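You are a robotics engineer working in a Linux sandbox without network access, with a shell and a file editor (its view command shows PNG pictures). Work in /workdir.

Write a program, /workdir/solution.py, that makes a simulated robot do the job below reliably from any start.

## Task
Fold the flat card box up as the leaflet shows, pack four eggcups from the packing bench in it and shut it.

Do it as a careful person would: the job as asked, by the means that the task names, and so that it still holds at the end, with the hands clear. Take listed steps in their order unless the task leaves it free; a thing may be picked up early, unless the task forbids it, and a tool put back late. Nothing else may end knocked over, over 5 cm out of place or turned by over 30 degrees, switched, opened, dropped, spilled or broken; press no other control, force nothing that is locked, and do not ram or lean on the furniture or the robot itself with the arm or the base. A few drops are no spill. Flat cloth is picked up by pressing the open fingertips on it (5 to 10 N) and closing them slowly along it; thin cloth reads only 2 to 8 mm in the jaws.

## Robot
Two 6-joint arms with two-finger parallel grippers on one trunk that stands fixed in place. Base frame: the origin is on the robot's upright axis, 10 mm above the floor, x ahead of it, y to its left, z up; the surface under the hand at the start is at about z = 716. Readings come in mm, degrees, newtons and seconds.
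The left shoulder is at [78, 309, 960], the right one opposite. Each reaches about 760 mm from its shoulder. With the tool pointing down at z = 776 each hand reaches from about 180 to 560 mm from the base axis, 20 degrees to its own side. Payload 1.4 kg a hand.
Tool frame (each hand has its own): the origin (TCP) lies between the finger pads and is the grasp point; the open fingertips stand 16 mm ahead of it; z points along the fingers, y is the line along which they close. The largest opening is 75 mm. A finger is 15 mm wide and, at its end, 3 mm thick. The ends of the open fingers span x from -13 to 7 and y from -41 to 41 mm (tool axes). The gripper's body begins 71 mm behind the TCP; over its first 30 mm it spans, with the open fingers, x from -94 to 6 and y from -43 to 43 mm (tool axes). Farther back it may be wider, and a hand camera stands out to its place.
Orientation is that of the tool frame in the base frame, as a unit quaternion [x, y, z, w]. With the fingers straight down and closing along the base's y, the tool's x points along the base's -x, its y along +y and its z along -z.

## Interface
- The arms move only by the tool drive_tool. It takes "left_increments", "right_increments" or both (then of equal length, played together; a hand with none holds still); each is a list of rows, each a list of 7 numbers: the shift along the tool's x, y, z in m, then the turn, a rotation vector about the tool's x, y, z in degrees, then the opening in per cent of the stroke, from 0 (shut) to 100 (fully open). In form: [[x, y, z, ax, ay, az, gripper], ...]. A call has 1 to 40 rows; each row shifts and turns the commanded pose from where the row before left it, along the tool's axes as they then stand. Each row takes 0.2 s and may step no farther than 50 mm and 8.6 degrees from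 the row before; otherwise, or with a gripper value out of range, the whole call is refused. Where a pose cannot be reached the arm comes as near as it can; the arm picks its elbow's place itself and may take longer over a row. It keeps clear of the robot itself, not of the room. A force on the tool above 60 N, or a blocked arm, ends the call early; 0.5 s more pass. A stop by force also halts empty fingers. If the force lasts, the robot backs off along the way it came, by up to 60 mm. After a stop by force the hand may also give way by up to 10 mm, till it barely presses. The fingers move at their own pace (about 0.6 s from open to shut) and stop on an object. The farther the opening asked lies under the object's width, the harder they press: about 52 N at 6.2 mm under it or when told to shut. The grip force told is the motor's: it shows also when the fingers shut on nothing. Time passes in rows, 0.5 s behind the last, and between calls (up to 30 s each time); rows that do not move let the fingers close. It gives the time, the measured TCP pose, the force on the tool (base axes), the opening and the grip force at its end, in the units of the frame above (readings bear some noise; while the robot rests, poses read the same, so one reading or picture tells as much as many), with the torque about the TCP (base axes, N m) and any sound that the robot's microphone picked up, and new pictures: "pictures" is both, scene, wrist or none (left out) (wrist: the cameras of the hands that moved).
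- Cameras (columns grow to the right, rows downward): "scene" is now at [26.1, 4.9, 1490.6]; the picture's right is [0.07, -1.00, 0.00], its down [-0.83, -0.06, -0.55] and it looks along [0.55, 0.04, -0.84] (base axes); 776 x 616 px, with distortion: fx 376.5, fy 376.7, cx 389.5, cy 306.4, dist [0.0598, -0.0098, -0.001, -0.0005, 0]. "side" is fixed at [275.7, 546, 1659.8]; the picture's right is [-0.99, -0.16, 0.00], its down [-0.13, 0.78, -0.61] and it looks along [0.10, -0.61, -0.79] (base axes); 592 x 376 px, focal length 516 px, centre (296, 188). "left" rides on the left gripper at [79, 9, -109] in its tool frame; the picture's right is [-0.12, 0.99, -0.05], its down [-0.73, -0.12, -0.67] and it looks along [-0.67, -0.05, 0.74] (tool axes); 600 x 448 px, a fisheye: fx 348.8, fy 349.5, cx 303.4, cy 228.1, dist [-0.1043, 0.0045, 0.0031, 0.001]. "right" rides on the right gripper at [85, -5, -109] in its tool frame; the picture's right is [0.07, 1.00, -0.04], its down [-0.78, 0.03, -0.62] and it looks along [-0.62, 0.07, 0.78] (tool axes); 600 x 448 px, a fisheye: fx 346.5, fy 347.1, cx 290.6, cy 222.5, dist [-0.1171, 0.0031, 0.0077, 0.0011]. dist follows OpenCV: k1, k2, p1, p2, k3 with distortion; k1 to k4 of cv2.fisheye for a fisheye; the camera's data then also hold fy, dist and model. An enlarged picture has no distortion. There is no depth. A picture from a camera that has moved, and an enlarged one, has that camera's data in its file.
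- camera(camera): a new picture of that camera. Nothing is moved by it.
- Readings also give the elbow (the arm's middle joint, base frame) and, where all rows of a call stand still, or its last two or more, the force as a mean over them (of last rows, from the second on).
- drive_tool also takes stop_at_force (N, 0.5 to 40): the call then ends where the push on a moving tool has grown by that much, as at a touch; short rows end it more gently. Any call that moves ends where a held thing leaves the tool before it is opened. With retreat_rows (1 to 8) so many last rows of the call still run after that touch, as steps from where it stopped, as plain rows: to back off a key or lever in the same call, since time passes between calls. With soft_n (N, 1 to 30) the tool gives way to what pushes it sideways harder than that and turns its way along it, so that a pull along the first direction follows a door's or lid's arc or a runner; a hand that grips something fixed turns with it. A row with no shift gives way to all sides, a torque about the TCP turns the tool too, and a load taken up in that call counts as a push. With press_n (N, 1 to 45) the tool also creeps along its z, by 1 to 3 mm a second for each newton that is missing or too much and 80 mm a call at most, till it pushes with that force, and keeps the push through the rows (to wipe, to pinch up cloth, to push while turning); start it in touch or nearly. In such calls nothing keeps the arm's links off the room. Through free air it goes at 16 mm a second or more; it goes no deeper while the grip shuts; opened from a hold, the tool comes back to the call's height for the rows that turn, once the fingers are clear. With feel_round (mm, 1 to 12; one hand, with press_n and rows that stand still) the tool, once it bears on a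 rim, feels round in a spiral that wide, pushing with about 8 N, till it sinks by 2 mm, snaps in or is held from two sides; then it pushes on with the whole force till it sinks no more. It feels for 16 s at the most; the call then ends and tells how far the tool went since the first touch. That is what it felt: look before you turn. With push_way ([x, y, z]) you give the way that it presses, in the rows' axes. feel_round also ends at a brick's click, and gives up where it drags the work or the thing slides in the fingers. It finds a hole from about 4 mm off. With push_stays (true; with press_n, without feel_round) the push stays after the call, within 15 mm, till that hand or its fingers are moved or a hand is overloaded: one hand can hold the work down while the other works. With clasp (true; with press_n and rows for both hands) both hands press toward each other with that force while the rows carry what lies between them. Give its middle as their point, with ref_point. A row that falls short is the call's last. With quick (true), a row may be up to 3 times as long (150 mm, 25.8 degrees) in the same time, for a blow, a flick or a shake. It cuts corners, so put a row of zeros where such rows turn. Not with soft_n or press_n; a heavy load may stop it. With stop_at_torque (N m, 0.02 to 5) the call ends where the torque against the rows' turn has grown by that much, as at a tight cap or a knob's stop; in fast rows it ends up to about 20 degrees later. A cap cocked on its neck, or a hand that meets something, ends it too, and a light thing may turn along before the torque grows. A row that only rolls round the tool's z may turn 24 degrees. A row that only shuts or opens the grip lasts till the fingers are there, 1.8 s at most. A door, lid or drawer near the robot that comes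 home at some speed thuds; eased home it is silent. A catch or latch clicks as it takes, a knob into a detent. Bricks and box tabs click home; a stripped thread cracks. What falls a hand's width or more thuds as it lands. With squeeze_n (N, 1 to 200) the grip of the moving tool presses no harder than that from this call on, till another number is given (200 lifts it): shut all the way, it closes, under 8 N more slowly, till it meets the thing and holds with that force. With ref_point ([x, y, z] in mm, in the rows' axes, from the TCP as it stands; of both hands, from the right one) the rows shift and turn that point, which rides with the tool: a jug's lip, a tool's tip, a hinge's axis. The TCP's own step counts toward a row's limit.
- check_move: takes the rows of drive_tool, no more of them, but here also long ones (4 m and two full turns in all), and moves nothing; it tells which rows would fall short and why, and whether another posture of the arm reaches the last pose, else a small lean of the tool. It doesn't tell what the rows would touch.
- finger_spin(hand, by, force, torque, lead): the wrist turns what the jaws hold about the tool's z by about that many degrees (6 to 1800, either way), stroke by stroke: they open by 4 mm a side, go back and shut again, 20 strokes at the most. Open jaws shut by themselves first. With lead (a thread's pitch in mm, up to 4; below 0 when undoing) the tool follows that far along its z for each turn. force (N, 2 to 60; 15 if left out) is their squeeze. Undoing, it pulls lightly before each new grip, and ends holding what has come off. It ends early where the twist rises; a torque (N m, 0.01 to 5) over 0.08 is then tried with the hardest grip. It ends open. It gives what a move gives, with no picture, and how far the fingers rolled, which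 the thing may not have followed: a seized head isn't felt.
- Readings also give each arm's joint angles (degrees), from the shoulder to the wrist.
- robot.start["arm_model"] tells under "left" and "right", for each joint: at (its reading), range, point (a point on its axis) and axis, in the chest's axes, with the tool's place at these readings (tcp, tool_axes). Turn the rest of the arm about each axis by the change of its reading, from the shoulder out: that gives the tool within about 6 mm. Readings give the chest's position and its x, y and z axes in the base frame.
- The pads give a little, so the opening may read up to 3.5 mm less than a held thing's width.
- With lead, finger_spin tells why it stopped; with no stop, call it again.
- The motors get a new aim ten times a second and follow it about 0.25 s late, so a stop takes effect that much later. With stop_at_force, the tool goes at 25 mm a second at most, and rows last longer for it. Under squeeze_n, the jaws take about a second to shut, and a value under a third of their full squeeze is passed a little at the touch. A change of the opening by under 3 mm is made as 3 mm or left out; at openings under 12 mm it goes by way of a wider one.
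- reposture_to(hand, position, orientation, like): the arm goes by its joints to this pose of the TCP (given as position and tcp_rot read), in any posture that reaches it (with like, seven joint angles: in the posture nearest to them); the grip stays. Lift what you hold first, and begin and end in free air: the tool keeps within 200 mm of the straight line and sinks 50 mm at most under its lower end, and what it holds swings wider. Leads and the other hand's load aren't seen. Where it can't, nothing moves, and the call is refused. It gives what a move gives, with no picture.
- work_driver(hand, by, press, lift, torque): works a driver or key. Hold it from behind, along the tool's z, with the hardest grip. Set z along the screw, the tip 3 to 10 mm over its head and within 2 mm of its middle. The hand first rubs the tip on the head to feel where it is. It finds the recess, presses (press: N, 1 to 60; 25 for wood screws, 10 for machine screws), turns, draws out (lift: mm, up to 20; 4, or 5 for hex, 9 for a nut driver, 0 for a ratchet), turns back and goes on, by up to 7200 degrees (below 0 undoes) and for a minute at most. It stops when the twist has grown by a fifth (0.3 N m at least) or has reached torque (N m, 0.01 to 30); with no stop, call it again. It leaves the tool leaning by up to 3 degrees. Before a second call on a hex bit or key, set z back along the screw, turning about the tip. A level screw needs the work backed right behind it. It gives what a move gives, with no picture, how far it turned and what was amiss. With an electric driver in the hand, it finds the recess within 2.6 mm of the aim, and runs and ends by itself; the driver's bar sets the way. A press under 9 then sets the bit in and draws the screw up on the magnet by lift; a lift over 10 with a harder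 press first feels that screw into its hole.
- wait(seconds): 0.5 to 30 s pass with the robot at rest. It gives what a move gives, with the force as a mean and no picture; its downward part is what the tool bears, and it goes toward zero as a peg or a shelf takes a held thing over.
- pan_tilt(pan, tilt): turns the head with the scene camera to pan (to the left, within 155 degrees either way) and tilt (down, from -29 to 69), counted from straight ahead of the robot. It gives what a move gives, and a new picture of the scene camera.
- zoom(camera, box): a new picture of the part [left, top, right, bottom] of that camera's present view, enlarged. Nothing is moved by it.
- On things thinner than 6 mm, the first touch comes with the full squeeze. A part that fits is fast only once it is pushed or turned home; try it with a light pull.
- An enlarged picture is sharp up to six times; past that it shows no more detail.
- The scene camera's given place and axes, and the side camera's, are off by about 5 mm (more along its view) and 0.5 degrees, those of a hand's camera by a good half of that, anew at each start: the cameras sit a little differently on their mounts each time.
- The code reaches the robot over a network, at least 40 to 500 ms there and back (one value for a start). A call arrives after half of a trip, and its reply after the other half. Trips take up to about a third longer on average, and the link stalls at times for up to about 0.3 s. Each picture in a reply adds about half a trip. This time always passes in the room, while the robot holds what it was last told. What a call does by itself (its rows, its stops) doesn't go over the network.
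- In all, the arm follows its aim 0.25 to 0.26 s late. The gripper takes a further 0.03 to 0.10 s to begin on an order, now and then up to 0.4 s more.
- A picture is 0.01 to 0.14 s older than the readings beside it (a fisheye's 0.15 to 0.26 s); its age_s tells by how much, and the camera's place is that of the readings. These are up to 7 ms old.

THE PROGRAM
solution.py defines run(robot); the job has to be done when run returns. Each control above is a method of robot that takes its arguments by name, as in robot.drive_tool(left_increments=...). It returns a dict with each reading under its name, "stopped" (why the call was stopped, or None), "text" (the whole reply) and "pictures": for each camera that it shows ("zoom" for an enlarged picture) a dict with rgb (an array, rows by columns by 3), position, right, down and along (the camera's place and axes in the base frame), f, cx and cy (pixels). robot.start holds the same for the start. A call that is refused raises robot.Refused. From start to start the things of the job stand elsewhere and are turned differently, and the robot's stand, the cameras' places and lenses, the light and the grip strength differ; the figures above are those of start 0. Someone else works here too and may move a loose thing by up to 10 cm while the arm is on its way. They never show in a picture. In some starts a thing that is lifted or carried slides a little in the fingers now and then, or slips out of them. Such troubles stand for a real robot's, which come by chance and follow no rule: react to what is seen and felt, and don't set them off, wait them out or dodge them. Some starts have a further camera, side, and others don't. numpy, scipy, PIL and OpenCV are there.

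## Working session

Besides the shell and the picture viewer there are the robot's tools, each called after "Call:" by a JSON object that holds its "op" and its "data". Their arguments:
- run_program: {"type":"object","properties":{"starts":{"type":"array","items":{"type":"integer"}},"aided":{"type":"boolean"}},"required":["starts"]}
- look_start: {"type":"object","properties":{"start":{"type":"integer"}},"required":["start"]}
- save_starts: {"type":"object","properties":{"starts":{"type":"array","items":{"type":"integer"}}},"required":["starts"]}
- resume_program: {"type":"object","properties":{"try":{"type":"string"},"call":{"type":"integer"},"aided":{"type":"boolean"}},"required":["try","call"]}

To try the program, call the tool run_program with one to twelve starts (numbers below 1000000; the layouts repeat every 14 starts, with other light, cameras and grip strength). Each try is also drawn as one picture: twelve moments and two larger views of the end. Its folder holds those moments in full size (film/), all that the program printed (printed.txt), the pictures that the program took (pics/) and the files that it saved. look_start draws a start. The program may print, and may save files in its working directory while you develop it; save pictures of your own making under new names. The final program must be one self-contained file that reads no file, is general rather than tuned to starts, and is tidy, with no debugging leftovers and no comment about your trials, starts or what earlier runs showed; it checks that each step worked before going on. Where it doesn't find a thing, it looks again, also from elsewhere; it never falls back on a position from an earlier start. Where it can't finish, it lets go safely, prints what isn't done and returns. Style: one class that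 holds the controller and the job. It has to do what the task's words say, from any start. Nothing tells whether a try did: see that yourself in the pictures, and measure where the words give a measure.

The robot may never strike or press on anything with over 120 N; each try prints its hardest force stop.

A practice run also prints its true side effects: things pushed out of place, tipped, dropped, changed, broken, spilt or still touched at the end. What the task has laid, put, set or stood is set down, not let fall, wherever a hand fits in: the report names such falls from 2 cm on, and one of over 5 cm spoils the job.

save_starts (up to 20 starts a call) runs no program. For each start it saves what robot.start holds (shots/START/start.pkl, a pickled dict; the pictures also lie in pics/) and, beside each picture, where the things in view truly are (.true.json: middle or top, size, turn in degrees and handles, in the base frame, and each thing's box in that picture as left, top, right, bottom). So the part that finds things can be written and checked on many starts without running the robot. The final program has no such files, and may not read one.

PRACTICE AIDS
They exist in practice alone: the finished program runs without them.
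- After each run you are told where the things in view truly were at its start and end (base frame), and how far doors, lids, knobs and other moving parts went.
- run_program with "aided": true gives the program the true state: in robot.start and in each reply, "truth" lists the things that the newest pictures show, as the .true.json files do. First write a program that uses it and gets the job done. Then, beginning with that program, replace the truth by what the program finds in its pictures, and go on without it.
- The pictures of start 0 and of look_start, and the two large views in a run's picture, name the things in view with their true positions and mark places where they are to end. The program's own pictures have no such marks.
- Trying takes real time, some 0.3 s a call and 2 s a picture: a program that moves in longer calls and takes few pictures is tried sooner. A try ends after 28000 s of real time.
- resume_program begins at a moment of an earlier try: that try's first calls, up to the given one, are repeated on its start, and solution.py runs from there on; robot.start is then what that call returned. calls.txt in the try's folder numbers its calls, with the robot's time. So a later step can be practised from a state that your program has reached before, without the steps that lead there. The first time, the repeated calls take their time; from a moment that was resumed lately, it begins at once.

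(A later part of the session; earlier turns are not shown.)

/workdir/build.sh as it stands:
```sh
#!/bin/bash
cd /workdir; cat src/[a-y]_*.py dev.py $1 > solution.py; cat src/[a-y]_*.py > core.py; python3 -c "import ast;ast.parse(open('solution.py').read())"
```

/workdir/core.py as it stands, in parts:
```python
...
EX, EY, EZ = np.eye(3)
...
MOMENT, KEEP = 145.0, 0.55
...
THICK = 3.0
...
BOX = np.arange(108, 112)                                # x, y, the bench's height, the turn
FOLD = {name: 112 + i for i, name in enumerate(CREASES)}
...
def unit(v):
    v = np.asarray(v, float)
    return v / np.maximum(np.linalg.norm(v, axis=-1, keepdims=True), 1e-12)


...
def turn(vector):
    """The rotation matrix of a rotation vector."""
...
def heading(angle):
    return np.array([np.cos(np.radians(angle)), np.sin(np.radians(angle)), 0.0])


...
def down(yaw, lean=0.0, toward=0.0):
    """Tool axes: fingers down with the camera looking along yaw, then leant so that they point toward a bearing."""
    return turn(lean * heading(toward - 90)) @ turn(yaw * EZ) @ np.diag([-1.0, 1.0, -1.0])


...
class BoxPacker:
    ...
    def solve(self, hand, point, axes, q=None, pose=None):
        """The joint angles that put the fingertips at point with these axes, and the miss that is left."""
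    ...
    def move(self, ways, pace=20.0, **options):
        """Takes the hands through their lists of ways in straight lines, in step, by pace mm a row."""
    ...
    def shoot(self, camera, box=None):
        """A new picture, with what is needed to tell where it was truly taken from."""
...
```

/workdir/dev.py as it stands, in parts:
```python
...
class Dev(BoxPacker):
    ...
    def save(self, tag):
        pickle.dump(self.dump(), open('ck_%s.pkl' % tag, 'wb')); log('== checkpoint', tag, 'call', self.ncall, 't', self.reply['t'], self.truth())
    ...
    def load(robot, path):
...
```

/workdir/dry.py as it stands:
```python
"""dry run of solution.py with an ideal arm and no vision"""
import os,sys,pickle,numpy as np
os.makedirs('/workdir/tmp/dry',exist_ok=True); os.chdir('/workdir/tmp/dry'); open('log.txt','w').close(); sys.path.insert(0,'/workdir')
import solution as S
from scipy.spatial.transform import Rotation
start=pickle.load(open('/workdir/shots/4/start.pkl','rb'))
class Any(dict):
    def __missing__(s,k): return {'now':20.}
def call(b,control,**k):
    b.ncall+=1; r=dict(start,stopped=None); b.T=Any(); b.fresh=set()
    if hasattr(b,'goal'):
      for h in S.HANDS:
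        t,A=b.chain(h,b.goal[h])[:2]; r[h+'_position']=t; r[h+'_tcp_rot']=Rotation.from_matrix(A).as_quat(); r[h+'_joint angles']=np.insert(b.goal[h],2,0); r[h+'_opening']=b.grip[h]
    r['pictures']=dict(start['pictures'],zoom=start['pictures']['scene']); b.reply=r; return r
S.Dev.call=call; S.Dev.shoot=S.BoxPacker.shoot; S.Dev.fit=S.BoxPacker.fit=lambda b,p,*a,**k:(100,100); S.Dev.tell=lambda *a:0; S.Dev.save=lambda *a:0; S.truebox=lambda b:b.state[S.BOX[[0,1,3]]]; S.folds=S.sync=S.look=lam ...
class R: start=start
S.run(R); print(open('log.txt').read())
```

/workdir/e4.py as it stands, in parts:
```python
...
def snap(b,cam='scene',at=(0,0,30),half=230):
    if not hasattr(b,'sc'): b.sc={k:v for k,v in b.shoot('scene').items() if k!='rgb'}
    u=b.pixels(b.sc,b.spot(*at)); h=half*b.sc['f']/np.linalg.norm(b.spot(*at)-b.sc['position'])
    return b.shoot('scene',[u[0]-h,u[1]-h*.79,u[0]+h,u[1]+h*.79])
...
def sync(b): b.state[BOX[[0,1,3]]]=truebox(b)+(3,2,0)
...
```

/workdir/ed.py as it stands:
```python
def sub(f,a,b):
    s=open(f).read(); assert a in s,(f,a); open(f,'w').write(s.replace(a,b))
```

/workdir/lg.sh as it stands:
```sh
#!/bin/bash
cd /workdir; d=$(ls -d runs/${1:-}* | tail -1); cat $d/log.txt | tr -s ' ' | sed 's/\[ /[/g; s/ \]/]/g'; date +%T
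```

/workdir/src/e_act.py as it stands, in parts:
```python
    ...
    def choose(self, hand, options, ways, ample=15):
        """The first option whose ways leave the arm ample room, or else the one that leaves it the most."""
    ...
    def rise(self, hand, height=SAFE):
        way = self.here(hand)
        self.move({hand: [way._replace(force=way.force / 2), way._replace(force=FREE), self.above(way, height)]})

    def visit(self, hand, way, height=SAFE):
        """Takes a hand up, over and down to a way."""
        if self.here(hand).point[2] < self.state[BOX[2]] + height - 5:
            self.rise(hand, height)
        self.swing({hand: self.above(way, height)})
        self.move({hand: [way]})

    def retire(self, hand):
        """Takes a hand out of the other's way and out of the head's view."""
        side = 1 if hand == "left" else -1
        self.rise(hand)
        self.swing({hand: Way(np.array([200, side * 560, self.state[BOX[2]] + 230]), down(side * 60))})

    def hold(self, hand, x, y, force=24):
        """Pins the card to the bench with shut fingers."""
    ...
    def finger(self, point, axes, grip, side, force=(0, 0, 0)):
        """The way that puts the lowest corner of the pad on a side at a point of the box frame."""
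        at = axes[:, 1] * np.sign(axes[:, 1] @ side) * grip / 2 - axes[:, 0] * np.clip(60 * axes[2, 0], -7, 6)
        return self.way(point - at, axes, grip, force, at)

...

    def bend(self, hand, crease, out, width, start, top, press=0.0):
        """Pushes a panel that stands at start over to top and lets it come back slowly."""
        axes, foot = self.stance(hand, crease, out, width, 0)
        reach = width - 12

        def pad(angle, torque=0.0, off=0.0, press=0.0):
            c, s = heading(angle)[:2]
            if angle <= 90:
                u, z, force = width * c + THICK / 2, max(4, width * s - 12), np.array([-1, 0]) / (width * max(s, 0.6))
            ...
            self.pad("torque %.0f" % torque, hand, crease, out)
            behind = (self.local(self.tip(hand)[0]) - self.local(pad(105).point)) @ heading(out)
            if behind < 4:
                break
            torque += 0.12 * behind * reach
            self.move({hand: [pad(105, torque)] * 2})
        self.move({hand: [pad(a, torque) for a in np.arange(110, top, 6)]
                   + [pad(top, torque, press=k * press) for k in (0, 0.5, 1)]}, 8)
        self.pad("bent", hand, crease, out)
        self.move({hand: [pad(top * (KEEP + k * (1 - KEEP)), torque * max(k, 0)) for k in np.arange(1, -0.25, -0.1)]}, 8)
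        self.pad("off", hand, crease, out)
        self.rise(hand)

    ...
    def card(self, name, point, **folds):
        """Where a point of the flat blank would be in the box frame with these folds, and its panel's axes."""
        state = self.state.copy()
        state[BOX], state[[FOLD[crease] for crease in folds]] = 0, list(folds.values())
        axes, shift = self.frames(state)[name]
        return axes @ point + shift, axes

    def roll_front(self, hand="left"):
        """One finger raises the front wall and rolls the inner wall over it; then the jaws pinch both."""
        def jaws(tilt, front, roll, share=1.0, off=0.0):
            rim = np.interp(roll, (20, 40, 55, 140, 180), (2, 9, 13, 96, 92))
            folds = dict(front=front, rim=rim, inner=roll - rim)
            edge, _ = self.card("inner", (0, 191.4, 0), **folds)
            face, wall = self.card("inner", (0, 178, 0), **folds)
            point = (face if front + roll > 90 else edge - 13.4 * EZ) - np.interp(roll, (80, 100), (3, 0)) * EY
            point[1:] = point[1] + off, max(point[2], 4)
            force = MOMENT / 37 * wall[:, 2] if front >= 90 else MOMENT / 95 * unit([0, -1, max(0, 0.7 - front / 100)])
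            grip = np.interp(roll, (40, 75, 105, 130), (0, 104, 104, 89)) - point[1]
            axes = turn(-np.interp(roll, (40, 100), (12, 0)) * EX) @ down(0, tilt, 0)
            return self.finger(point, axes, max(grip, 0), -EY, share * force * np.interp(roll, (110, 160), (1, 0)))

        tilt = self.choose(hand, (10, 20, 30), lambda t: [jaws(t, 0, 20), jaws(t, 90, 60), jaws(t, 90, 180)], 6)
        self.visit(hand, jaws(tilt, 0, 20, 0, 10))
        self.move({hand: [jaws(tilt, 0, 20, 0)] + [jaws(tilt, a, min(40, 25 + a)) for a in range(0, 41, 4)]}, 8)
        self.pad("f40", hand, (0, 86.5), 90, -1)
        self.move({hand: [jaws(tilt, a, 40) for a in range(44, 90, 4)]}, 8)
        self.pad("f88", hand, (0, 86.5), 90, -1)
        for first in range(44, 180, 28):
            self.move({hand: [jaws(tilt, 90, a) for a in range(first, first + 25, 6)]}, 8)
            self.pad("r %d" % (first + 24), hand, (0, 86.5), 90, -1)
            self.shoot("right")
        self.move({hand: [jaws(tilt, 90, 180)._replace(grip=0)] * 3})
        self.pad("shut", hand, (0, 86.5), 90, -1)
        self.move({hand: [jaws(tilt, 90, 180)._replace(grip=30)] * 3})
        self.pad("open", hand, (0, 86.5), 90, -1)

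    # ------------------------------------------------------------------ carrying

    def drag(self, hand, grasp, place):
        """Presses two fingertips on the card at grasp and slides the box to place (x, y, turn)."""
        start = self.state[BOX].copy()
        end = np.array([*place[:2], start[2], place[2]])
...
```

```bash
cd /workdir && python3 - <<'E'
s=open('src/e_act.py').read()
a=s.index('    def roll_front'); z=s.index('    # ------------------------------------------------------------------ carrying')
s=s[:a]+'''    def roll_front(self, hand="left"):
        """One finger raises the front wall and rolls the inner wall over it; then the jaws pinch both."""
        stages = np.array([  # front, roll, the share of each crease's moment, the hand's lean, the outer finger's gap
            (0, 20, 0.3, 0.15, 12, -70), (15, 30, 1, 0.8, 12, -70), (20, 72, 1, 1, 0, -70), (32, 90, 1, 1, 0, 8),
            (66, 100, 1, 1, 0, 8), (70, 118, 0.8, 1, 0, 3), (76, 145, 1, 0, 0, 0), (88, 172, 1, 0, 0, 0)])

        def jaws(tilt, stage, off=0.0):
            front, roll, first, second, lean, gap = (np.interp(stage, range(len(stages)), v) for v in stages.T)
            rim = np.interp(roll, (20, 80, 180), (2, 22, 85))
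            folds = dict(front=front, rim=rim, inner=roll - rim)
            edge, face, ridge, corner = (self.card(name, (0, y, 0), **folds)[0] for name, y in
                                         (("inner", 191.4), ("inner", 178), ("inner", 144.5), ("front", 138)))
            touch = face if front + roll > 90 else edge
            point = (face if front + roll > 90 else edge - 13.4 * EZ) - np.interp(front + roll, (170, 190), (3, 0)) * EY
            point[1:] = point[1] + off, max(point[2], 4)
            arms = np.cross(EX, [touch - 86.5 * EY, touch - ridge])[:, 1:]
            force = np.r_[0, np.linalg.solve(arms, MOMENT * np.array([first, second if stage < 5 else 1]))]
            force += np.clip(stage - 5, 0, 1) * (-MOMENT / 50 * np.array([0, 1, 0.5]) - force)
            return self.finger(point, turn(-lean * EX) @ down(0, tilt, 0), max(corner[1] + gap - point[1], 0), -EY,
                               force * (off == 0))

        tilt = self.choose(hand, (10, 20, 30), lambda t: [jaws(t, stage) for stage in (0, 4, 7)], 6)
        self.visit(hand, jaws(tilt, 0, 10))
        self.move({hand: [jaws(tilt, 0, 1)]}, 8)
        for first in range(7):
            self.move({hand: [jaws(tilt, first + k) for k in np.arange(1, 9) / 8]}, 8)
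            self.pad("s %d" % (first + 1), hand, (0, 86.5), 90, -1)
        self.shoot("right")
        self.move({hand: [jaws(tilt, 7)._replace(grip=0)] * 3})
        self.pad("shut", hand, (0, 86.5), 90, -1)
        self.move({hand: [jaws(tilt, 7)._replace(grip=30)] * 3})
        self.pad("open", hand, (0, 86.5), 90, -1)

'''+s[z:]
open('src/e_act.py','w').write(s)
E
cat > e5.py <<'E'
def main(robot):
    b=Dev.load(robot,'/workdir/runs/033_start4/ck_d.pkl')
    b.watch=('front','rim','inner','far side','far front ear','near side','near front ear')
    b.roll_front(); b.rise('left'); b.shoot('right')
    b.save('e')
E
./build.sh "e4.py e5.py"; python3 dry.py
```

```text
   choose left 10 room 9 box9
274 s 1 u 88.7 v 0 z 35.1 Fu -4.5 Fv -0.0 Fz -0.5 g 0.0 0 
275 s 2 u 52.7 v 0 z 56.8 Fu -4.6 Fv 0.0 Fz -1.9 g 0.0 0 
276 s 3 u 28.9 v 0 z 63.5 Fu -3.8 Fv 0.0 Fz -2.7 g 25.1 0 
277 s 4 u -15.2 v -0 z 65.0 Fu -1.5 Fv -0.0 Fz -4.3 g 45.7 0 
278 s 5 u -19.1 v -0 z 53.2 Fu -0.6 Fv -0.0 Fz -4.7 g 40.9 0 
279 s 6 u -17.5 v 0 z 35.1 Fu -3.1 Fv 0.0 Fz -1.5 g 32.6 0 
280 s 7 u -10.6 v 0 z 21.8 Fu -3.1 Fv 0.0 Fz -1.5 g 15.2 0 
282 shut u -3.0 v 0 z 21.8 Fu -3.1 Fv 0.0 Fz -1.5 g 0.0 0 
283 open u -18.0 v 0 z 21.8 Fu -3.1 Fv 0.0 Fz -1.5 g 30.0 0 
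```

Call:
{"op": "resume_program", "data": {"try": "033_start4", "call": 270, "aided": true}}

```text
start 4: the program ran to its end; ended at 600 s after 15 calls; force stops 0; side effects: cup box is still touched; cup box left back ear is still touched; picture: runs/036_start4/film.png
truly, at the start (base frame, mm): flat card box middle [351.0, -161.0, 718.0], turned 171.0 degrees; eggcup middle [532.0, 34.0, 735.0], turned -174.0 degrees; flat card box inside top [351.0, -163.0, 720.0], turned 171.0 degrees; eggcup middle [316.0, 134.0, 735.0], turned 69.0 degrees; eggcup middle [448.0, 103.0, 735.0], turned 138.0 degrees; eggcup middle [262.0, 31.0, 735.0], turned -32.0 degrees; flat card box right side middle [245.0, -144.0, 718.0], turned to -0.0 degrees (shut 90.0, open 0.0); flat card box inner wall middle [377.0, 7.0, 718.0], turned to -0.0 degrees (shut 90.0, open 0.0); flat card box wall top middle [373.0, -22.0, 718.0], turned to -0.0 degrees (shut 90.0, open 0.0); flat card box right back ear middle [228.0, -255.0, 718.0], turned to 0.0 degrees (shut 90.0, open 0.0); flat card box back wall middle [334.0, -272.0, 718.0], turned to -0.0 degrees (shut 90.0, open 0.0); flat card box right front ear middle [263.0, -33.0, 718.0], turned to -0.0 degrees (shut 90.0, open 0.0); flat card box front wall middle [369.0, -50.0, 718.0], turned to -0.0 degrees (shut 90.0, open 0.0); flat card box left side middle [457.0, -178.0, 718.0], turned to -0.0 degrees (shut 90.0, open 0.0); flat card box left back ear middle [440.0, -288.0, 718.0], turned to 0.0 degrees (shut 90.0, open 0.0); flat card box left front ear middle [474.0, -66.0, 718.0], turned to -0.0 degrees (shut 90.0, open 0.0)
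truly, at the end (base frame, mm): flat card box middle [402.0, -18.0, 718.0], turned 179.0 degrees; eggcup middle [474.0, 300.0, 735.0], turned 165.0 degrees; flat card box inside top [402.0, -20.0, 720.0], turned 179.0 degrees; eggcup middle [393.0, 322.0, 735.0], turned 106.0 degrees; eggcup middle [553.0, 268.0, 735.0], turned -147.0 degrees; eggcup middle [305.0, 321.0, 735.0], turned 25.0 degrees; flat card box right back ear middle [335.0, -104.0, 753.0], turned to 82.7 degrees (shut 90.0, open 0.0); flat card box back wall middle [400.0, -131.0, 718.0], turned to 0.0 degrees (shut 90.0, open 0.0); flat card box inner wall middle [405.0, 125.0, 757.0], turned to 71.5 degrees (shut 90.0, open 0.0); flat card box left front ear middle [461.0, 71.0, 748.0], turned to 75.2 degrees (shut 90.0, open 0.0); flat card box left back ear middle [458.0, -109.0, 747.0], turned to 78.5 degrees (shut 90.0, open 0.0); flat card box right side middle [311.0, -16.0, 742.0], turned to 67.4 degrees (shut 90.0, open 0.0); flat card box right front ear middle [340.0, 68.0, 753.0], turned to 86.6 degrees (shut 90.0, open 0.0); flat card box front wall middle [405.0, 93.0, 724.0], turned to 13.3 degrees (shut 90.0, open 0.0); flat card box wall top middle [405.0, 121.0, 731.0], turned to 2.9 degrees (shut 90.0, open 0.0); flat card box left side middle [487.0, -20.0, 743.0], turned to 81.4 degrees (shut 90.0, open 0.0)
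truly, parts that move: flat card box right side turns from 90 (shut) to 0 (open) degrees: -0 at the start, -0 to 67.5 on the way, 67.4 at the end; flat card box inner wall turns from 90 (shut) to 0 (open) degrees: -0 at the start, -0 to 134.4 on the way, 71.5 at the end; flat card box wall top turns from 90 (shut) to 0 (open) degrees: -0 at the start, -0 to 15.5 on the way, 2.9 at the end; flat card box right back ear turns from 90 (shut) to 0 (open) degrees: 0 at the start, 0 to 82.7 on the way, 82.7 at the end; flat card box back wall turns from 90 (shut) to 0 (open) degrees: -0 at the start, -0 to -0 on the way, 0 at the end; flat card box right front ear turns from 90 (shut) to 0 (open) degrees: -0 at the start, -0 to 86.7 on the way, 86.6 at the end; flat card box front wall turns from 90 (shut) to 0 (open) degrees: -0 at the start, -0 to 31.5 on the way, 13.3 at the end; flat card box left side turns from 90 (shut) to 0 (open) degrees: -0 at the start, -0 to 81.5 on the way, 81.4 at the end
```

```bash
cd /workdir && ./lg.sh
```

```text
 choose left 10 room 9 box9
274 s 1 u 82.5 v 1 z 35.2 Fu -3.1 Fv 0.2 Fz 0.9 g 0.0 38 T[402 -18 718 -1 t0] front=7.9 rim=11.1 inner=37.8 FS=81.4 FFE=79.8 NS=67.5 NFE=86.7
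275 s 2 u 46.5 v 1 z 54.8 Fu -3.4 Fv -0.3 Fz -1.5 g 0.0 38 T[402 -18 718 -1 t0] front=18.3 rim=15.5 inner=69.5 FS=81.4 FFE=79.8 NS=67.5 NFE=86.7
276 s 3 u 24.7 v 1 z 59.0 Fu -2.9 Fv -0.1 Fz -1.3 g 24.4 0 T[402 -18 718 -1 t0] front=31.5 rim=15.0 inner=88.3 FS=81.4 FFE=79.8 NS=67.5 NFE=86.7
277 s 4 u -11.9 v 1 z 56.8 Fu -1.7 Fv 0.4 Fz -1.0 g 45.6 1 T[402 -18 718 -1 t0] front=14.6 rim=10.3 inner=92.1 FS=81.4 FFE=79.8 NS=67.5 NFE=86.7
278 s 5 u -10.2 v 2 z 46.7 Fu -2.0 Fv 0.3 Fz -3.5 g 42.6 1 T[402 -19 718 -1 t0] front=9.8 rim=11.1 inner=102.1 FS=81.5 FFE=79.8 NS=67.5 NFE=86.7
279 s 6 u -21.4 v 1 z 33.7 Fu -2.7 Fv -0.1 Fz -0.9 g 32.8 1 T[402 -19 718 -1 t0] front=15.0 rim=12.1 inner=134.4 FS=81.5 FFE=82.5 NS=67.5 NFE=86.7
280 s 7 u -27.7 v -5 z 22.1 Fu -0.7 Fv 0.2 Fz -0.3 g 15.0 0 T[402 -18 718 -1 t0] front=13.3 rim=2.9 inner=71.5 FS=81.5 FFE=79.8 NS=67.4 NFE=86.7
282 shut u -21.8 v -5 z 21.7 Fu -0.4 Fv 0.3 Fz 0.0 g 0.0 39 T[402 -18 718 -1 t0] front=13.3 rim=2.9 inner=71.5 FS=81.5 FFE=79.8 NS=67.4 NFE=86.7
283 open u -37.1 v -6 z 22.7 Fu -0.3 Fv 0.4 Fz 0.1 g 30.0 0 T[402 -18 718 -1 t0] front=13.3 rim=2.9 inner=71.5 FS=81.5 FFE=79.8 NS=67.4 NFE=86.6
== checkpoint e call 285 t 599.7 T[402 -18 718 -1 t0] front=13.3 rim=2.9 inner=71.5 flap=21.5? FS=81.4 FFE=75.2 FBE=78.5 FW=22.4? NS=67.4 NFE=86.6 NBE=82.7 NW=18.7?
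18:28:24
```

```bash
cd /workdir && python3 - <<'E'
s=open('src/e_act.py').read()
a=s.index('    def roll_front'); z=s.index('    # ------------------------------------------------------------------ carrying')
s=s[:a]+'''    def roll_front(self, hand="left"):
        """One finger raises the front wall and rolls the inner wall over it; then the jaws pinch both."""
        stages = np.array([  # the front wall's angle, the roll, the hand's lean, the outer finger's gap
            (0, 20, 12, -70), (15, 35, 12, -70), (26, 66, 10, -20), (48, 68, 35, 3), (70, 72, 48, 1),
            (72, 105, 28, 0), (76, 140, 8, 0), (88, 162, 0, 0)])

        def jaws(tilt, stage, off=0.0):
            front, roll, lean, gap = (np.interp(stage, range(len(stages)), v) for v in stages.T)
            rim = np.interp(roll, (20, 50, 140, 180), (2, 13, 20, 85))
            folds = dict(front=front, rim=rim, inner=roll - rim)
            (edge, inner), (face, _), (ridge, _), (corner, wall) = (
                self.card(name, (0, y, 0), **folds)
                for name, y in (("inner", 191.4), ("inner", 180), ("inner", 144.5), ("front", 140)))
            point = (face if front + roll > 90 else edge - 11.4 * EZ) + (off - 1.5) * EY
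            point[2] = max(point[2], 4)
            arms = np.cross(EX, (face if front + roll > 90 else edge) - np.array([86.5 * EY, ridge]))
            if stage < 4:
                force = np.r_[0, np.linalg.solve(arms[:, 1:], MOMENT * np.array([1, 0.7]))] * min(1, 0.3 + stage)
            else:
                force = 0.7 * MOMENT / 35 * inner[:, 2]
                force += max(0, MOMENT - arms[0] @ force) / 48 * wall[:, 2]
            across = turn(-lean * EX) @ EY
            grip = (corner - point) @ (across if front + lean < 90 else wall[:, 2] / (wall[:, 2] @ across))
            return self.finger(point, turn(-lean * EX) @ down(0, tilt, 0), max(grip + gap, 0), -EY, force * (off == 0))

        tilt = self.choose(hand, (10, 20, 30), lambda t: [jaws(t, stage) for stage in (0, 4, 7)], 6)
        self.visit(hand, jaws(tilt, 0, 10))
        self.move({hand: [jaws(tilt, 0, 1)]}, 8)
        for first in range(7):
            self.move({hand: [jaws(tilt, first + k) for k in np.arange(1, 9) / 8]}, 8)
            self.pad("s %d" % (first + 1), hand, (0, 86.5), 90, -1)
        self.shoot("right")
        self.move({hand: [jaws(tilt, 7)._replace(grip=0)] * 3})
        self.pad("shut", hand, (0, 86.5), 90, -1)
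        self.move({hand: [jaws(tilt, 7)._replace(grip=30)] * 3})
        self.pad("open", hand, (0, 86.5), 90, -1)

'''+s[z:]
open('src/e_act.py','w').write(s)
E
./build.sh "e4.py e5.py"; python3 dry.py
```

```text
   choose left 10 room 11 box11
274 s 1 u 86.7 v 0 z 40.2 Fu -3.1 Fv 0.0 Fz 0.1 g 0.0 0 
275 s 2 u 51.1 v 0 z 63.6 Fu -3.1 Fv 0.0 Fz -0.6 g 0.0 0 
276 s 3 u 22.0 v -0 z 78.3 Fu -2.5 Fv -0.0 Fz -1.7 g 37.1 0 
277 s 4 u -10.5 v -0 z 80.1 Fu -1.9 Fv -0.0 Fz -2.5 g 43.9 0 
278 s 5 u -20.9 v -0 z 60.7 Fu -1.8 Fv -0.0 Fz -2.5 g 40.1 0 
279 s 6 u -18.8 v 0 z 38.3 Fu -1.8 Fv -0.0 Fz -1.5 g 31.3 0 
280 s 7 u -18.0 v 0 z 24.0 Fu -1.4 Fv 0.0 Fz -0.9 g 21.9 0 
282 shut u -7.1 v 0 z 24.0 Fu -1.4 Fv 0.0 Fz -0.9 g 0.0 0 
283 open u -22.1 v 0 z 24.0 Fu -1.4 Fv 0.0 Fz -0.9 g 30.0 0 
```

Call:
{"op": "resume_program", "data": {"try": "033_start4", "call": 270, "aided": true}}

```text
start 4: the program ran to its end; ended at 600 s after 15 calls; force stops 0; side effects: cup box is still touched; cup box inner is still touched; cup box left back ear is still touched; picture: runs/037_start4/film.png
truly, at the start (base frame, mm): flat card box middle [351.0, -161.0, 718.0], turned 171.0 degrees; eggcup middle [532.0, 34.0, 735.0], turned -174.0 degrees; flat card box inside top [351.0, -163.0, 720.0], turned 171.0 degrees; eggcup middle [316.0, 134.0, 735.0], turned 69.0 degrees; eggcup middle [448.0, 103.0, 735.0], turned 138.0 degrees; eggcup middle [262.0, 31.0, 735.0], turned -32.0 degrees; flat card box right side middle [245.0, -144.0, 718.0], turned to -0.0 degrees (shut 90.0, open 0.0); flat card box inner wall middle [377.0, 7.0, 718.0], turned to -0.0 degrees (shut 90.0, open 0.0); flat card box wall top middle [373.0, -22.0, 718.0], turned to -0.0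 degrees (shut 90.0, open 0.0); flat card box right back ear middle [228.0, -255.0, 718.0], turned to 0.0 degrees (shut 90.0, open 0.0); flat card box back wall middle [334.0, -272.0, 718.0], turned to -0.0 degrees (shut 90.0, open 0.0); flat card box right front ear middle [263.0, -33.0, 718.0], turned to -0.0 degrees (shut 90.0, open 0.0); flat card box front wall middle [369.0, -50.0, 718.0], turned to -0.0 degrees (shut 90.0, open 0.0); flat card box left side middle [457.0, -178.0, 718.0], turned to -0.0 degrees (shut 90.0, open 0.0); flat card box left back ear middle [440.0, -288.0, 718.0], turned to 0.0 degrees (shut 90.0, open 0.0); flat card box left front ear middle [474.0, -66.0, 718.0], turned to -0.0 degrees (shut 90.0, open 0.0)
truly, at the end (base frame, mm): flat card box middle [402.0, -19.0, 718.0], turned 179.0 degrees; eggcup middle [474.0, 300.0, 735.0], turned 165.0 degrees; flat card box inside top [402.0, -20.0, 720.0], turned 179.0 degrees; eggcup middle [393.0, 322.0, 735.0], turned 106.0 degrees; eggcup middle [553.0, 268.0, 735.0], turned -147.0 degrees; eggcup middle [305.0, 321.0, 735.0], turned 25.0 degrees; flat card box inner wall middle [404.0, 50.0, 789.0], turned to 40.1 degrees (shut 90.0, open 0.0); flat card box wall top middle [404.0, 72.0, 772.0], turned to 23.0 degrees (shut 90.0, open 0.0); flat card box right back ear middle [339.0, -104.0, 750.0], turned to 82.7 degrees (shut 90.0, open 0.0); flat card box front wall middle [404.0, 71.0, 744.0], turned to 84.0 degrees (shut 90.0, open 0.0); flat card box back wall middle [400.0, -131.0, 718.0], turned to 0.0 degrees (shut 90.0, open 0.0); flat card box left front ear middle [461.0, 64.0, 748.0], turned to 88.3 degrees (shut 90.0, open 0.0); flat card box right side middle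 [314.0, -17.0, 743.0], turned to 74.5 degrees (shut 90.0, open 0.0); flat card box left back ear middle [458.0, -109.0, 748.0], turned to 78.3 degrees (shut 90.0, open 0.0); flat card box right front ear middle [344.0, 67.0, 751.0], turned to 87.9 degrees (shut 90.0, open 0.0); flat card box left side middle [488.0, -20.0, 743.0], turned to 80.5 degrees (shut 90.0, open 0.0)
truly, parts that move: flat card box right side turns from 90 (shut) to 0 (open) degrees: -0 at the start, -0 to 75.8 on the way, 74.5 at the end; flat card box inner wall turns from 90 (shut) to 0 (open) degrees: -0 at the start, -0 to 50 on the way, 40.1 at the end; flat card box wall top turns from 90 (shut) to 0 (open) degrees: -0 at the start, -0 to 31.2 on the way, 23 at the end; flat card box right back ear turns from 90 (shut) to 0 (open) degrees: 0 at the start, 0 to 82.7 on the way, 82.7 at the end; flat card box back wall turns from 90 (shut) to 0 (open) degrees: -0 at the start, -0 to -0 on the way, 0 at the end; flat card box right front ear turns from 90 (shut) to 0 (open) degrees: -0 at the start, -0 to 121.6 on the way, 87.9 at the end; flat card box front wall turns from 90 (shut) to 0 (open) degrees: -0 at the start, -0 to 96.9 on the way, 84 at the end; flat card box left side turns from 90 (shut) to 0 (open) degrees: -0 at the start, -0 to 81.5 on the way, 80.5 at the end
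```

```bash
cd /workdir && ./lg.sh
```

```text
 choose left 10 room 11 box11
274 s 1 u 82.1 v 1 z 39.6 Fu -2.0 Fv 0.1 Fz 0.5 g 0.0 38 T[402 -18 718 -1 t0] front=12.4 rim=9.7 inner=33.8 FS=81.4 FFE=79.8 NS=67.5 NFE=86.7
275 s 2 u 50.4 v 2 z 64.3 Fu -2.9 Fv -0.2 Fz -1.2 g 0.0 38 T[402 -18 718 -1 t0] front=28.0 rim=15.2 inner=46.5 FS=81.4 FFE=79.8 NS=67.5 NFE=86.7
276 s 3 u 23.6 v 0 z 76.0 Fu -2.5 Fv -0.1 Fz -0.9 g 36.7 0 T[402 -19 718 -1 t0] front=55.9 rim=11.3 inner=38.2 FS=81.4 FFE=81.9 NS=67.5 NFE=86.7
277 s 4 u -10.0 v 0 z 75.1 Fu -0.9 Fv 0.1 Fz -0.7 g 42.6 0 T[402 -19 718 -1 t0] front=85.1 rim=9.0 inner=32.8 FS=81.5 FFE=88.6 NS=67.5 NFE=87.6
278 s 5 u -23.7 v 1 z 68.5 Fu -2.7 Fv -0.5 Fz -6.8 g 39.6 1 T[402 -19 718 -1 t0] front=93.4 rim=15.4 inner=43.6 FS=81.5 FFE=117.0 NS=68.6 NFE=106.2
279 s 6 u -29.1 v 1 z 64.2 Fu -2.7 Fv -2.1 Fz -13.3 g 32.2 0 T[402 -19 718 -1 t0] front=96.7 rim=22.4 inner=47.3 FS=81.1 FFE=149.0 NS=72.3 NFE=116.7
280 s 7 u -29.8 v 1 z 62.8 Fu -1.6 Fv -2.9 Fz -17.6 g 21.7 0 T[402 -19 718 -1 t0] front=96.9 rim=26.8 inner=48.3 FS=80.6 FFE=148.3 NS=74.5 NFE=120.4
282 shut u -27.9 v -0 z 62.2 Fu -0.9 Fv -3.0 Fz -16.9 g 0.0 39 T[402 -19 718 -1 t0] front=96.3 rim=28.7 inner=49.6 FS=80.6 FFE=143.2 NS=75.6 NFE=121.6
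283 open u -53.4 v -1 z 65.0 Fu -0.1 Fv -3.3 Fz -15.8 g 29.8 0 T[402 -19 718 -1 t0] front=94.1 rim=31.2 inner=50.0 FS=80.6 FFE=122.1 NS=75.8 NFE=120.2
== checkpoint e call 285 t 600.1 T[402 -19 718 -1 t0] front=84.0 rim=23.0 inner=40.3 flap=21.5? FS=80.5 FFE=88.3 FBE=78.3 FW=22.4? NS=74.5 NFE=87.9 NBE=82.7 NW=18.7?
18:32:03
```

```bash
cd /workdir && python3 - <<'E'
s=open('src/e_act.py').read()
a=s.index('    def roll_front'); z=s.index('    # ------------------------------------------------------------------ carrying')
s=s[:a]+'''    def hem(self, front, roll):
        """The outside of the front wall and the inner wall: the ridge between them, and the axes of each."""
        rim = np.interp(roll, (20, 50, 140, 180), (2, 12, 18, 85))
        ridge, inner = self.card("inner", (0, 144.5, 0), front=front, rim=rim, inner=roll - rim)
        return ridge, turn(front * EX), inner

    def raise_front(self, hand):
        """Shut fingers wedge under the inner wall's edge and push the front wall upright."""
        def wedge(tilt, front, share=1.0, off=0.0):
            ridge, _, inner = self.hem(front, 20 + share * min(20, front))
            point = ridge + 34 * inner[:, 1] + off * EY
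            return self.finger(np.r_[point[:2], max(point[2] - 6, 4)], turn(-20 * EX) @ down(0, tilt, 0), 0, -EY,
                               share * MOMENT / 90 * unit([0, -1, 0.7 - front / 100]))

        tilt = self.choose(hand, (10, 20, 30), lambda t: [wedge(t, 0), wedge(t, 85)], 6)
        self.visit(hand, wedge(tilt, 0, 0, 25))
        self.move({hand: [wedge(tilt, front, 1, max(0, 12 - front / 4)) for front in range(0, 86, 5)]}, 8)
        self.pad("up", hand, (0, 86.5), 90, -1)
        self.move({hand: [wedge(tilt, 25 + 60 * k, k) for k in np.linspace(1, 0, 8)]}, 10)
        self.pad("off", hand, (0, 86.5), 90, -1)

    def crease_hem(self, hand):
        """The jaws take the inner wall by its faces and break its crease."""
        def jaws(tilt, front, roll, grip, torques=(0, 0), depth=22):
            ridge, _, inner = self.hem(front, roll)
            force = np.cross(EX, ridge - 86.5 * EY) * MOMENT * (torques[0] - torques[1]) / 58 ** 2
            way = self.way(ridge + inner @ [0, depth, THICK / 2], turn((front + roll - 90) * EX) @ down(0, tilt, 0),
                           grip, force, -depth * inner[:, 1])
            return way._replace(force=way.force + np.r_[0, 0, 0, MOMENT * torques[1] * heading(self.state[BOX[3]])])

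        tilt = self.choose(hand, (10, 20, 30), lambda t: [jaws(t, 47, 20, 70), jaws(t, 8, 114, 0)], 6)
        self.visit(hand, jaws(tilt, 47, 20, 70, depth=65), 130)
        self.move({hand: [jaws(tilt, 47, 20, 70)] + [jaws(tilt, 47, 20, 0)] * 4}, 10)
        self.pad("pinch", hand, (0, 86.5), 90, -1)
        self.move({hand: [jaws(tilt, 35, 60, 0, (-0.3, 0.7)), jaws(tilt, 8, 114, 0, (-0.8, 0.7))]}, 6)
        self.pad("broken", hand, (0, 86.5), 90, -1)
        self.move({hand: [jaws(tilt, 45, 77, 0, (0, 0.2)), jaws(tilt, 78, 44, 0, (0.8, 0))]}, 6)
        self.pad("up", hand, (0, 86.5), 90, -1)
        self.move({hand: [jaws(tilt, 45, 55, 0)] + [jaws(tilt, 45, 55, 60)] * 3 + [jaws(tilt, 45, 55, 60, depth=70)]}, 8)
        self.pad("off", hand, (0, 86.5), 90, -1)

    def roll_hem(self, hand):
        """One finger backs the front wall, the other rolls the inner wall over the ears; then the jaws pinch both."""
        stages = np.array([(45, 72, 65, 12), (62, 85, 54, 0), (72, 95, 38, 0), (72, 112, 24, 0), (76, 140, 8, 0),
                           (88, 162, 0, 0)])  # the front wall's angle, the roll, the hand's lean, the outer finger's gap

        def jaws(tilt, stage, off=0.0):
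            front, roll, lean, gap = (np.interp(stage, range(len(stages)), v) for v in stages.T)
            ridge, wall, inner = self.hem(front, roll)
            point, across = ridge + 33 * inner[:, 1], turn(-lean * EX) @ EY
            force = np.interp(roll, (60, 115), (0, 0.7)) * MOMENT / 33 * inner[:, 2]
            force += max(0, MOMENT * (front - 45) / 43 - np.cross(point - 86.5 * EY, force)[0]) / 46 * wall[:, 2]
            grip = ((wall @ [0, 53, -THICK / 2] + (0, 86.5, THICK / 2) - point)
                    @ (across if front + lean < 90 else wall[:, 2] / (wall[:, 2] @ across)))
            return self.finger(point + off * EY, turn(-lean * EX) @ down(0, tilt, 0), grip + gap, -EY, force * (off == 0))

        tilt = self.choose(hand, (10, 20, 30), lambda t: [jaws(t, 0, 45), jaws(t, 2), jaws(t, 5)], 6)
        self.visit(hand, jaws(tilt, 0, 45), 130)
        self.move({hand: [jaws(tilt, 0, 1)]}, 8)
        self.pad("s 0", hand, (0, 86.5), 90, -1)
        for first in range(5):
            self.move({hand: [jaws(tilt, first + k) for k in np.arange(1, 7) / 6]}, 8)
            self.pad("s %d" % (first + 1), hand, (0, 86.5), 90, -1)
        self.shoot("right")
        pinch = self.way((0, 83.5, 24), down(0, tilt, 0), 0)
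        self.move({hand: [pinch] * 5})
        self.pad("shut", hand, (0, 86.5), 90, -1)
        self.move({hand: [pinch._replace(grip=30)] * 3})
        self.pad("open", hand, (0, 86.5), 90, -1)

'''+s[z:]
open('src/e_act.py','w').write(s)
E
cat > e5.py <<'E'
def main(robot):
    b=Dev.load(robot,'/workdir/runs/033_start4/ck_d.pkl')
    b.watch=('front','rim','inner','far side','far front ear','near side','near front ear')
    b.raise_front('left'); folds(b); b.crease_hem('left'); folds(b); b.save('d2'); b.roll_hem('left'); b.save('d3'); b.rise('left'); b.shoot('right')
    b.save('e')
E
./build.sh "e4.py e5.py"; python3 dry.py
```

```text
   choose left 10 room 17 
273 up u -13.7 v 0 z 81.8 Fu -1.7 Fv 0.0 Fz -0.2 g 0.0 0 
274 off u 77.4 v -0 z 43.4 Fu -0.0 Fv -0.0 Fz -0.0 g 0.0 0 
   choose left 10 room 10 arm11
278 pinch u 47.3 v 7 z 63.5 Fu -0.0 Fv -0.0 Fz -0.0 g 0.0 0 
279 broken u 45.9 v 7 z 29.7 Fu 0.8 Fv 0.0 Fz -4.0 g 0.0 0 
   !! gap -12 trunk 100
280 up u 0.8 v 7 z 76.4 Fu -2.2 Fv 0.0 Fz 0.3 g 0.0 0 
   !! gap 13 trunk 100
281 off u -1.5 v 7 z 105.5 Fu 0.0 Fv -0.0 Fz -0.0 g 60.0 0 
   choose left 10 room 13 
285 s 0 u 27.1 v -0 z 73.5 Fu 0.0 Fv 0.0 Fz 0.0 g 48.1 0 
286 s 1 u -1.3 v 0 z 72.6 Fu -0.8 Fv -0.0 Fz -1.3 g 39.9 0 
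287 s 2 u -15.7 v 0 z 65.9 Fu -1.1 Fv -0.0 Fz -1.8 g 38.5 0 
288 s 3 u -17.2 v -0 z 56.7 Fu -0.9 Fv -0.0 Fz -2.7 g 34.7 0 
289 s 4 u -15.4 v 0 z 40.0 Fu -1.2 Fv -0.0 Fz -1.9 g 27.8 0 
290 s 5 u -15.4 v 0 z 26.4 Fu -1.7 Fv 0.0 Fz -1.0 g 19.4 0 
292 shut u -3.2 v 7 z 22.7 Fu -0.0 Fv -0.0 Fz -0.0 g 0.0 0 
293 open u -18.2 v 7 z 22.7 Fu -0.0 Fv -0.0 Fz -0.0 g 30.0 0 
```

```bash
cd /workdir && python3 - <<'E'
from ed import sub
sub('src/e_act.py','[jaws(tilt, 45, 77, 0, (0, 0.2)), jaws(tilt, 78, 44, 0, (0.8, 0))]','[jaws(tilt, 45, 55, 0), jaws(tilt, 70, 36, 0, (0.7, -0.2))]')
E
./build.sh "e4.py e5.py"; python3 dry.py | grep '!!'
```

```text
(no output)
```

Call:
{"op": "resume_program", "data": {"try": "033_start4", "call": 270, "aided": true}}

```text
start 4: the program ran to its end; ended at 630 s after 25 calls; force stops 0; side effects: cup box is still touched; cup box inner is still touched; cup box left back ear is still touched; picture: runs/038_start4/film.png
truly, at the start (base frame, mm): flat card box middle [351.0, -161.0, 718.0], turned 171.0 degrees; eggcup middle [532.0, 34.0, 735.0], turned -174.0 degrees; flat card box inside top [351.0, -163.0, 720.0], turned 171.0 degrees; eggcup middle [316.0, 134.0, 735.0], turned 69.0 degrees; eggcup middle [448.0, 103.0, 735.0], turned 138.0 degrees; eggcup middle [262.0, 31.0, 735.0], turned -32.0 degrees; flat card box right side middle [245.0, -144.0, 718.0], turned to -0.0 degrees (shut 90.0, open 0.0); flat card box inner wall middle [377.0, 7.0, 718.0], turned to -0.0 degrees (shut 90.0, open 0.0); flat card box wall top middle [373.0, -22.0, 718.0], turned to -0.0 degrees (shut 90.0, open 0.0); flat card box right back ear middle [228.0, -255.0, 718.0], turned to 0.0 degrees (shut 90.0, open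 0.0); flat card box back wall middle [334.0, -272.0, 718.0], turned to -0.0 degrees (shut 90.0, open 0.0); flat card box right front ear middle [263.0, -33.0, 718.0], turned to -0.0 degrees (shut 90.0, open 0.0); flat card box front wall middle [369.0, -50.0, 718.0], turned to -0.0 degrees (shut 90.0, open 0.0); flat card box left side middle [457.0, -178.0, 718.0], turned to -0.0 degrees (shut 90.0, open 0.0); flat card box left back ear middle [440.0, -288.0, 718.0], turned to 0.0 degrees (shut 90.0, open 0.0); flat card box left front ear middle [474.0, -66.0, 718.0], turned to -0.0 degrees (shut 90.0, open 0.0)
truly, at the end (base frame, mm): flat card box middle [403.0, -19.0, 718.0], turned 179.0 degrees; eggcup middle [474.0, 300.0, 735.0], turned 165.0 degrees; flat card box inside top [403.0, -21.0, 720.0], turned 179.0 degrees; eggcup middle [393.0, 322.0, 735.0], turned 106.0 degrees; eggcup middle [553.0, 268.0, 735.0], turned -147.0 degrees; eggcup middle [305.0, 321.0, 735.0], turned 25.0 degrees; flat card box inner wall middle [404.0, 58.0, 789.0], turned to 62.2 degrees (shut 90.0, open 0.0); flat card box wall top middle [405.0, 78.0, 772.0], turned to 4.3 degrees (shut 90.0, open 0.0); flat card box front wall middle [405.0, 73.0, 743.0], turned to 78.3 degrees (shut 90.0, open 0.0); flat card box right back ear middle [340.0, -105.0, 750.0], turned to 82.1 degrees (shut 90.0, open 0.0); flat card box back wall middle [400.0, -131.0, 718.0], turned to 0.0 degrees (shut 90.0, open 0.0); flat card box right front ear middle [344.0, 67.0, 751.0], turned to 86.7 degrees (shut 90.0, open 0.0); flat card box left front ear middle [461.0, 64.0, 748.0], turned to 87.1 degrees (shut 90.0, open 0.0); flat card box right side middle [314.0, -17.0, 743.0], turned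 to 74.5 degrees (shut 90.0, open 0.0); flat card box left back ear middle [459.0, -109.0, 748.0], turned to 78.1 degrees (shut 90.0, open 0.0); flat card box left side middle [488.0, -21.0, 743.0], turned to 80.8 degrees (shut 90.0, open 0.0)
truly, parts that move: flat card box right side turns from 90 (shut) to 0 (open) degrees: -0 at the start, -0 to 81.1 on the way, 74.5 at the end; flat card box inner wall turns from 90 (shut) to 0 (open) degrees: -0 at the start, -0 to 105.9 on the way, 62.2 at the end; flat card box wall top turns from 90 (shut) to 0 (open) degrees: -0 at the start, -0 to 13.3 on the way, 4.3 at the end; flat card box right back ear turns from 90 (shut) to 0 (open) degrees: 0 at the start, 0 to 82.7 on the way, 82.1 at the end; flat card box back wall turns from 90 (shut) to 0 (open) degrees: -0 at the start, -0 to -0 on the way, 0 at the end; flat card box right front ear turns from 90 (shut) to 0 (open) degrees: -0 at the start, -0 to 134.2 on the way, 86.7 at the end; flat card box front wall turns from 90 (shut) to 0 (open) degrees: -0 at the start, -0 to 94.9 on the way, 78.3 at the end; flat card box left side turns from 90 (shut) to 0 (open) degrees: -0 at the start, -0 to 81.6 on the way, 80.8 at the end
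```

```bash
cd /workdir && ./lg.sh
```

```text
 choose left 10 room 17 
273 up u -16.3 v -0 z 85.3 Fu -1.6 Fv -0.1 Fz -1.9 g 0.0 39 T[402 -18 718 -1 t0] front=85.8 rim=9.1 inner=31.6 FS=81.4 FFE=88.7 NS=67.5 NFE=88.5
274 off u 77.4 v -3 z 43.1 Fu -0.3 Fv 0.0 Fz -0.9 g 0.0 38 T[402 -18 718 -1 t0] front=41.6 rim=2.5 inner=19.7 FS=81.5 FFE=79.8 NS=67.5 NFE=86.7
 choose left 10 room 10 arm11
278 pinch u 44.8 v 7 z 61.0 Fu 1.0 Fv 0.3 Fz 2.5 g 2.1 50 T[402 -18 718 -1 t0] front=43.9 rim=2.6 inner=20.3 FS=81.5 FFE=79.8 NS=67.4 NFE=86.7
279 broken u 45.0 v 7 z 24.8 Fu 0.1 Fv 0.4 Fz -1.0 g 2.1 50 T[402 -18 718 -1 t0] front=2.7 rim=11.7 inner=105.9 FS=81.4 FFE=79.8 NS=67.4 NFE=86.7
280 up u 13.1 v 7 z 74.9 Fu -2.4 Fv 0.2 Fz 3.2 g 2.1 50 T[402 -18 718 -1 t0] front=67.6 rim=1.4 inner=36.4 FS=81.5 FFE=84.9 NS=67.4 NFE=86.7
281 off u -0.5 v 6 z 104.1 Fu -0.2 Fv -0.1 Fz -0.4 g 59.7 0 T[402 -18 718 -1 t0] front=28.8 rim=2.0 inner=53.2 FS=81.5 FFE=79.8 NS=67.4 NFE=86.7
== checkpoint d2 call 281 t 604.9 T[402 -18 718 -1 t0] front=28.8 rim=2.0 inner=53.2 flap=21.5? FS=81.5 FFE=79.8 FBE=78.2 FW=22.4? NS=67.4 NFE=86.7 NBE=82.7 NW=18.7?
 choose left 10 room -6 box-6
285 s 0 u 28.2 v 0 z 73.0 Fu -0.5 Fv 0.3 Fz -0.5 g 47.7 0 T[402 -18 718 -1 t0] front=45.2 rim=3.2 inner=60.8 FS=81.5 FFE=79.8 NS=67.4 NFE=86.7
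286 s 1 u -1.2 v 1 z 70.7 Fu -0.5 Fv 0.2 Fz -1.4 g 38.7 0 T[402 -18 718 -1 t0] front=61.9 rim=6.7 inner=77.8 FS=81.6 FFE=83.6 NS=67.4 NFE=86.7
287 s 2 u -16.7 v 3 z 66.7 Fu -1.3 Fv -0.4 Fz -2.5 g 38.7 0 T[402 -18 718 -1 t0] front=73.9 rim=7.3 inner=83.1 FS=81.5 FFE=86.3 NS=67.7 NFE=97.5
288 s 3 u -26.7 v 2 z 64.1 Fu 0.2 Fv -0.5 Fz -4.5 g 36.0 1 T[402 -18 718 -1 t0] front=83.5 rim=7.3 inner=82.3 FS=81.5 FFE=88.3 NS=70.1 NFE=112.6
289 s 4 u -30.7 v 2 z 59.4 Fu -0.6 Fv -1.8 Fz -10.3 g 28.3 2 T[402 -18 718 -1 t0] front=91.5 rim=6.2 inner=86.3 FS=81.5 FFE=98.5 NS=78.2 NFE=128.3
290 s 5 u -27.5 v 2 z 58.7 Fu -1.6 Fv -2.6 Fz -15.0 g 20.9 9 T[402 -19 718 -1 t0] front=94.9 rim=7.1 inner=85.0 FS=81.2 FFE=132.9 NS=81.1 NFE=134.2
292 shut u -9.7 v -2 z 61.7 Fu -1.1 Fv -1.9 Fz -15.8 g 0.0 39 T[403 -19 718 -1 t0] front=93.9 rim=7.8 inner=76.1 FS=80.8 FFE=120.5 NS=76.9 NFE=108.5
293 open u -14.3 v -2 z 60.9 Fu -2.2 Fv -1.4 Fz -14.9 g 29.6 0 T[403 -19 718 -1 t0] front=93.9 rim=13.3 inner=76.3 FS=80.8 FFE=119.9 NS=79.1 NFE=110.2
== checkpoint d3 call 293 t 627.5 T[403 -19 718 -1 t0] front=93.9 rim=13.3 inner=76.3 flap=21.5? FS=80.8 FFE=119.9 FBE=78.1 FW=22.4? NS=79.1 NFE=110.2 NBE=82.1 NW=18.7?
== checkpoint e call 295 t 629.2 T[403 -19 718 -1 t0] front=78.3 rim=4.3 inner=62.2 flap=21.5? FS=80.8 FFE=87.1 FBE=78.1 FW=22.4? NS=74.5 NFE=86.7 NBE=82.1 NW=18.7?
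18:35:23
```

```bash
cd /workdir && python3 - <<'E'
from ed import sub
sub('src/e_act.py','''        self.pad("bent", hand, crease, out)
''','''        if dwell:
            self.call("wait", seconds=dwell)
        self.pad("bent", hand, crease, out)
''')
sub('src/e_act.py','start, top, press=0.0):','start, top, press=0.0, dwell=0):')
E
cat > e5.py <<'E'
def main(robot):
    b=Dev.load(robot,'/workdir/runs/032_start4/ck_c.pkl')
    b.retire('right'); b.hold('left',0,-190,24); b.shoot('left'); sync(b)
    for name,c,out,w,L in (('far wing',(77,-235),0,41.6,((135,0,0),(135,0,0),(135,0,0),(135,0,30),(135,0,0),(178,3,0),(178,15,0))),('near wing',(-77,-235),180,41.6,((135,0,30),(135,0,0),(178,3,30))),('flap',(0,-299),-90,40,((178,3,10),))):
        b.watch=(name,)
        for top,p,d in L:
            b.bend('right',c,out,w,min(70,b.state[FOLD[name]]),top,p,d); folds(b)
    b.call('wait',seconds=30); b.shoot('right')
    b.save('d'); snap(b)
E
./build.sh "e4.py e5.py"; python3 dry.py | grep -v '^[0-9]'
```

```text
   hold -24.0 [-0.1 10.9  6.1 14.7 10.1 -3.2]
   choose right (1, 20, -40) room 11 arm11
   choose right (1, 20, -40) room 11 arm11
   choose right (1, 20, -40) room 11 arm11
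   choose right (1, 20, -40) room 11 arm11
   choose right (1, 20, -40) room 11 arm11
   choose right (1, 20, -40) room 11 arm11
   choose right (1, 20, -40) room 11 arm11
   choose right (-1, 20, -40) room 11 arm11
   choose right (-1, 20, -40) room 11 arm11
   choose right (-1, 20, -40) room 11 arm11
   choose right (1, 40, -40) room 2 joint9 trunk4 arm5
   !! gap 94 trunk 12
```

```bash
cd /workdir && sed -i 's/-235)/-215)/g; s/0,-190,24/0,-175,24/' e5.py && ./build.sh "e4.py e5.py"; python3 dry.py | grep -v '^[0-9]' | uniq
```

```text
   hold -24.0 [-0.1 10.7  6.  14.5 10.3 -3.2]
   choose right (1, 20, -40) room 9 arm9
   choose right (-1, 20, -40) room 9 arm9
   choose right (1, 10, 20) room 8 arm8
```

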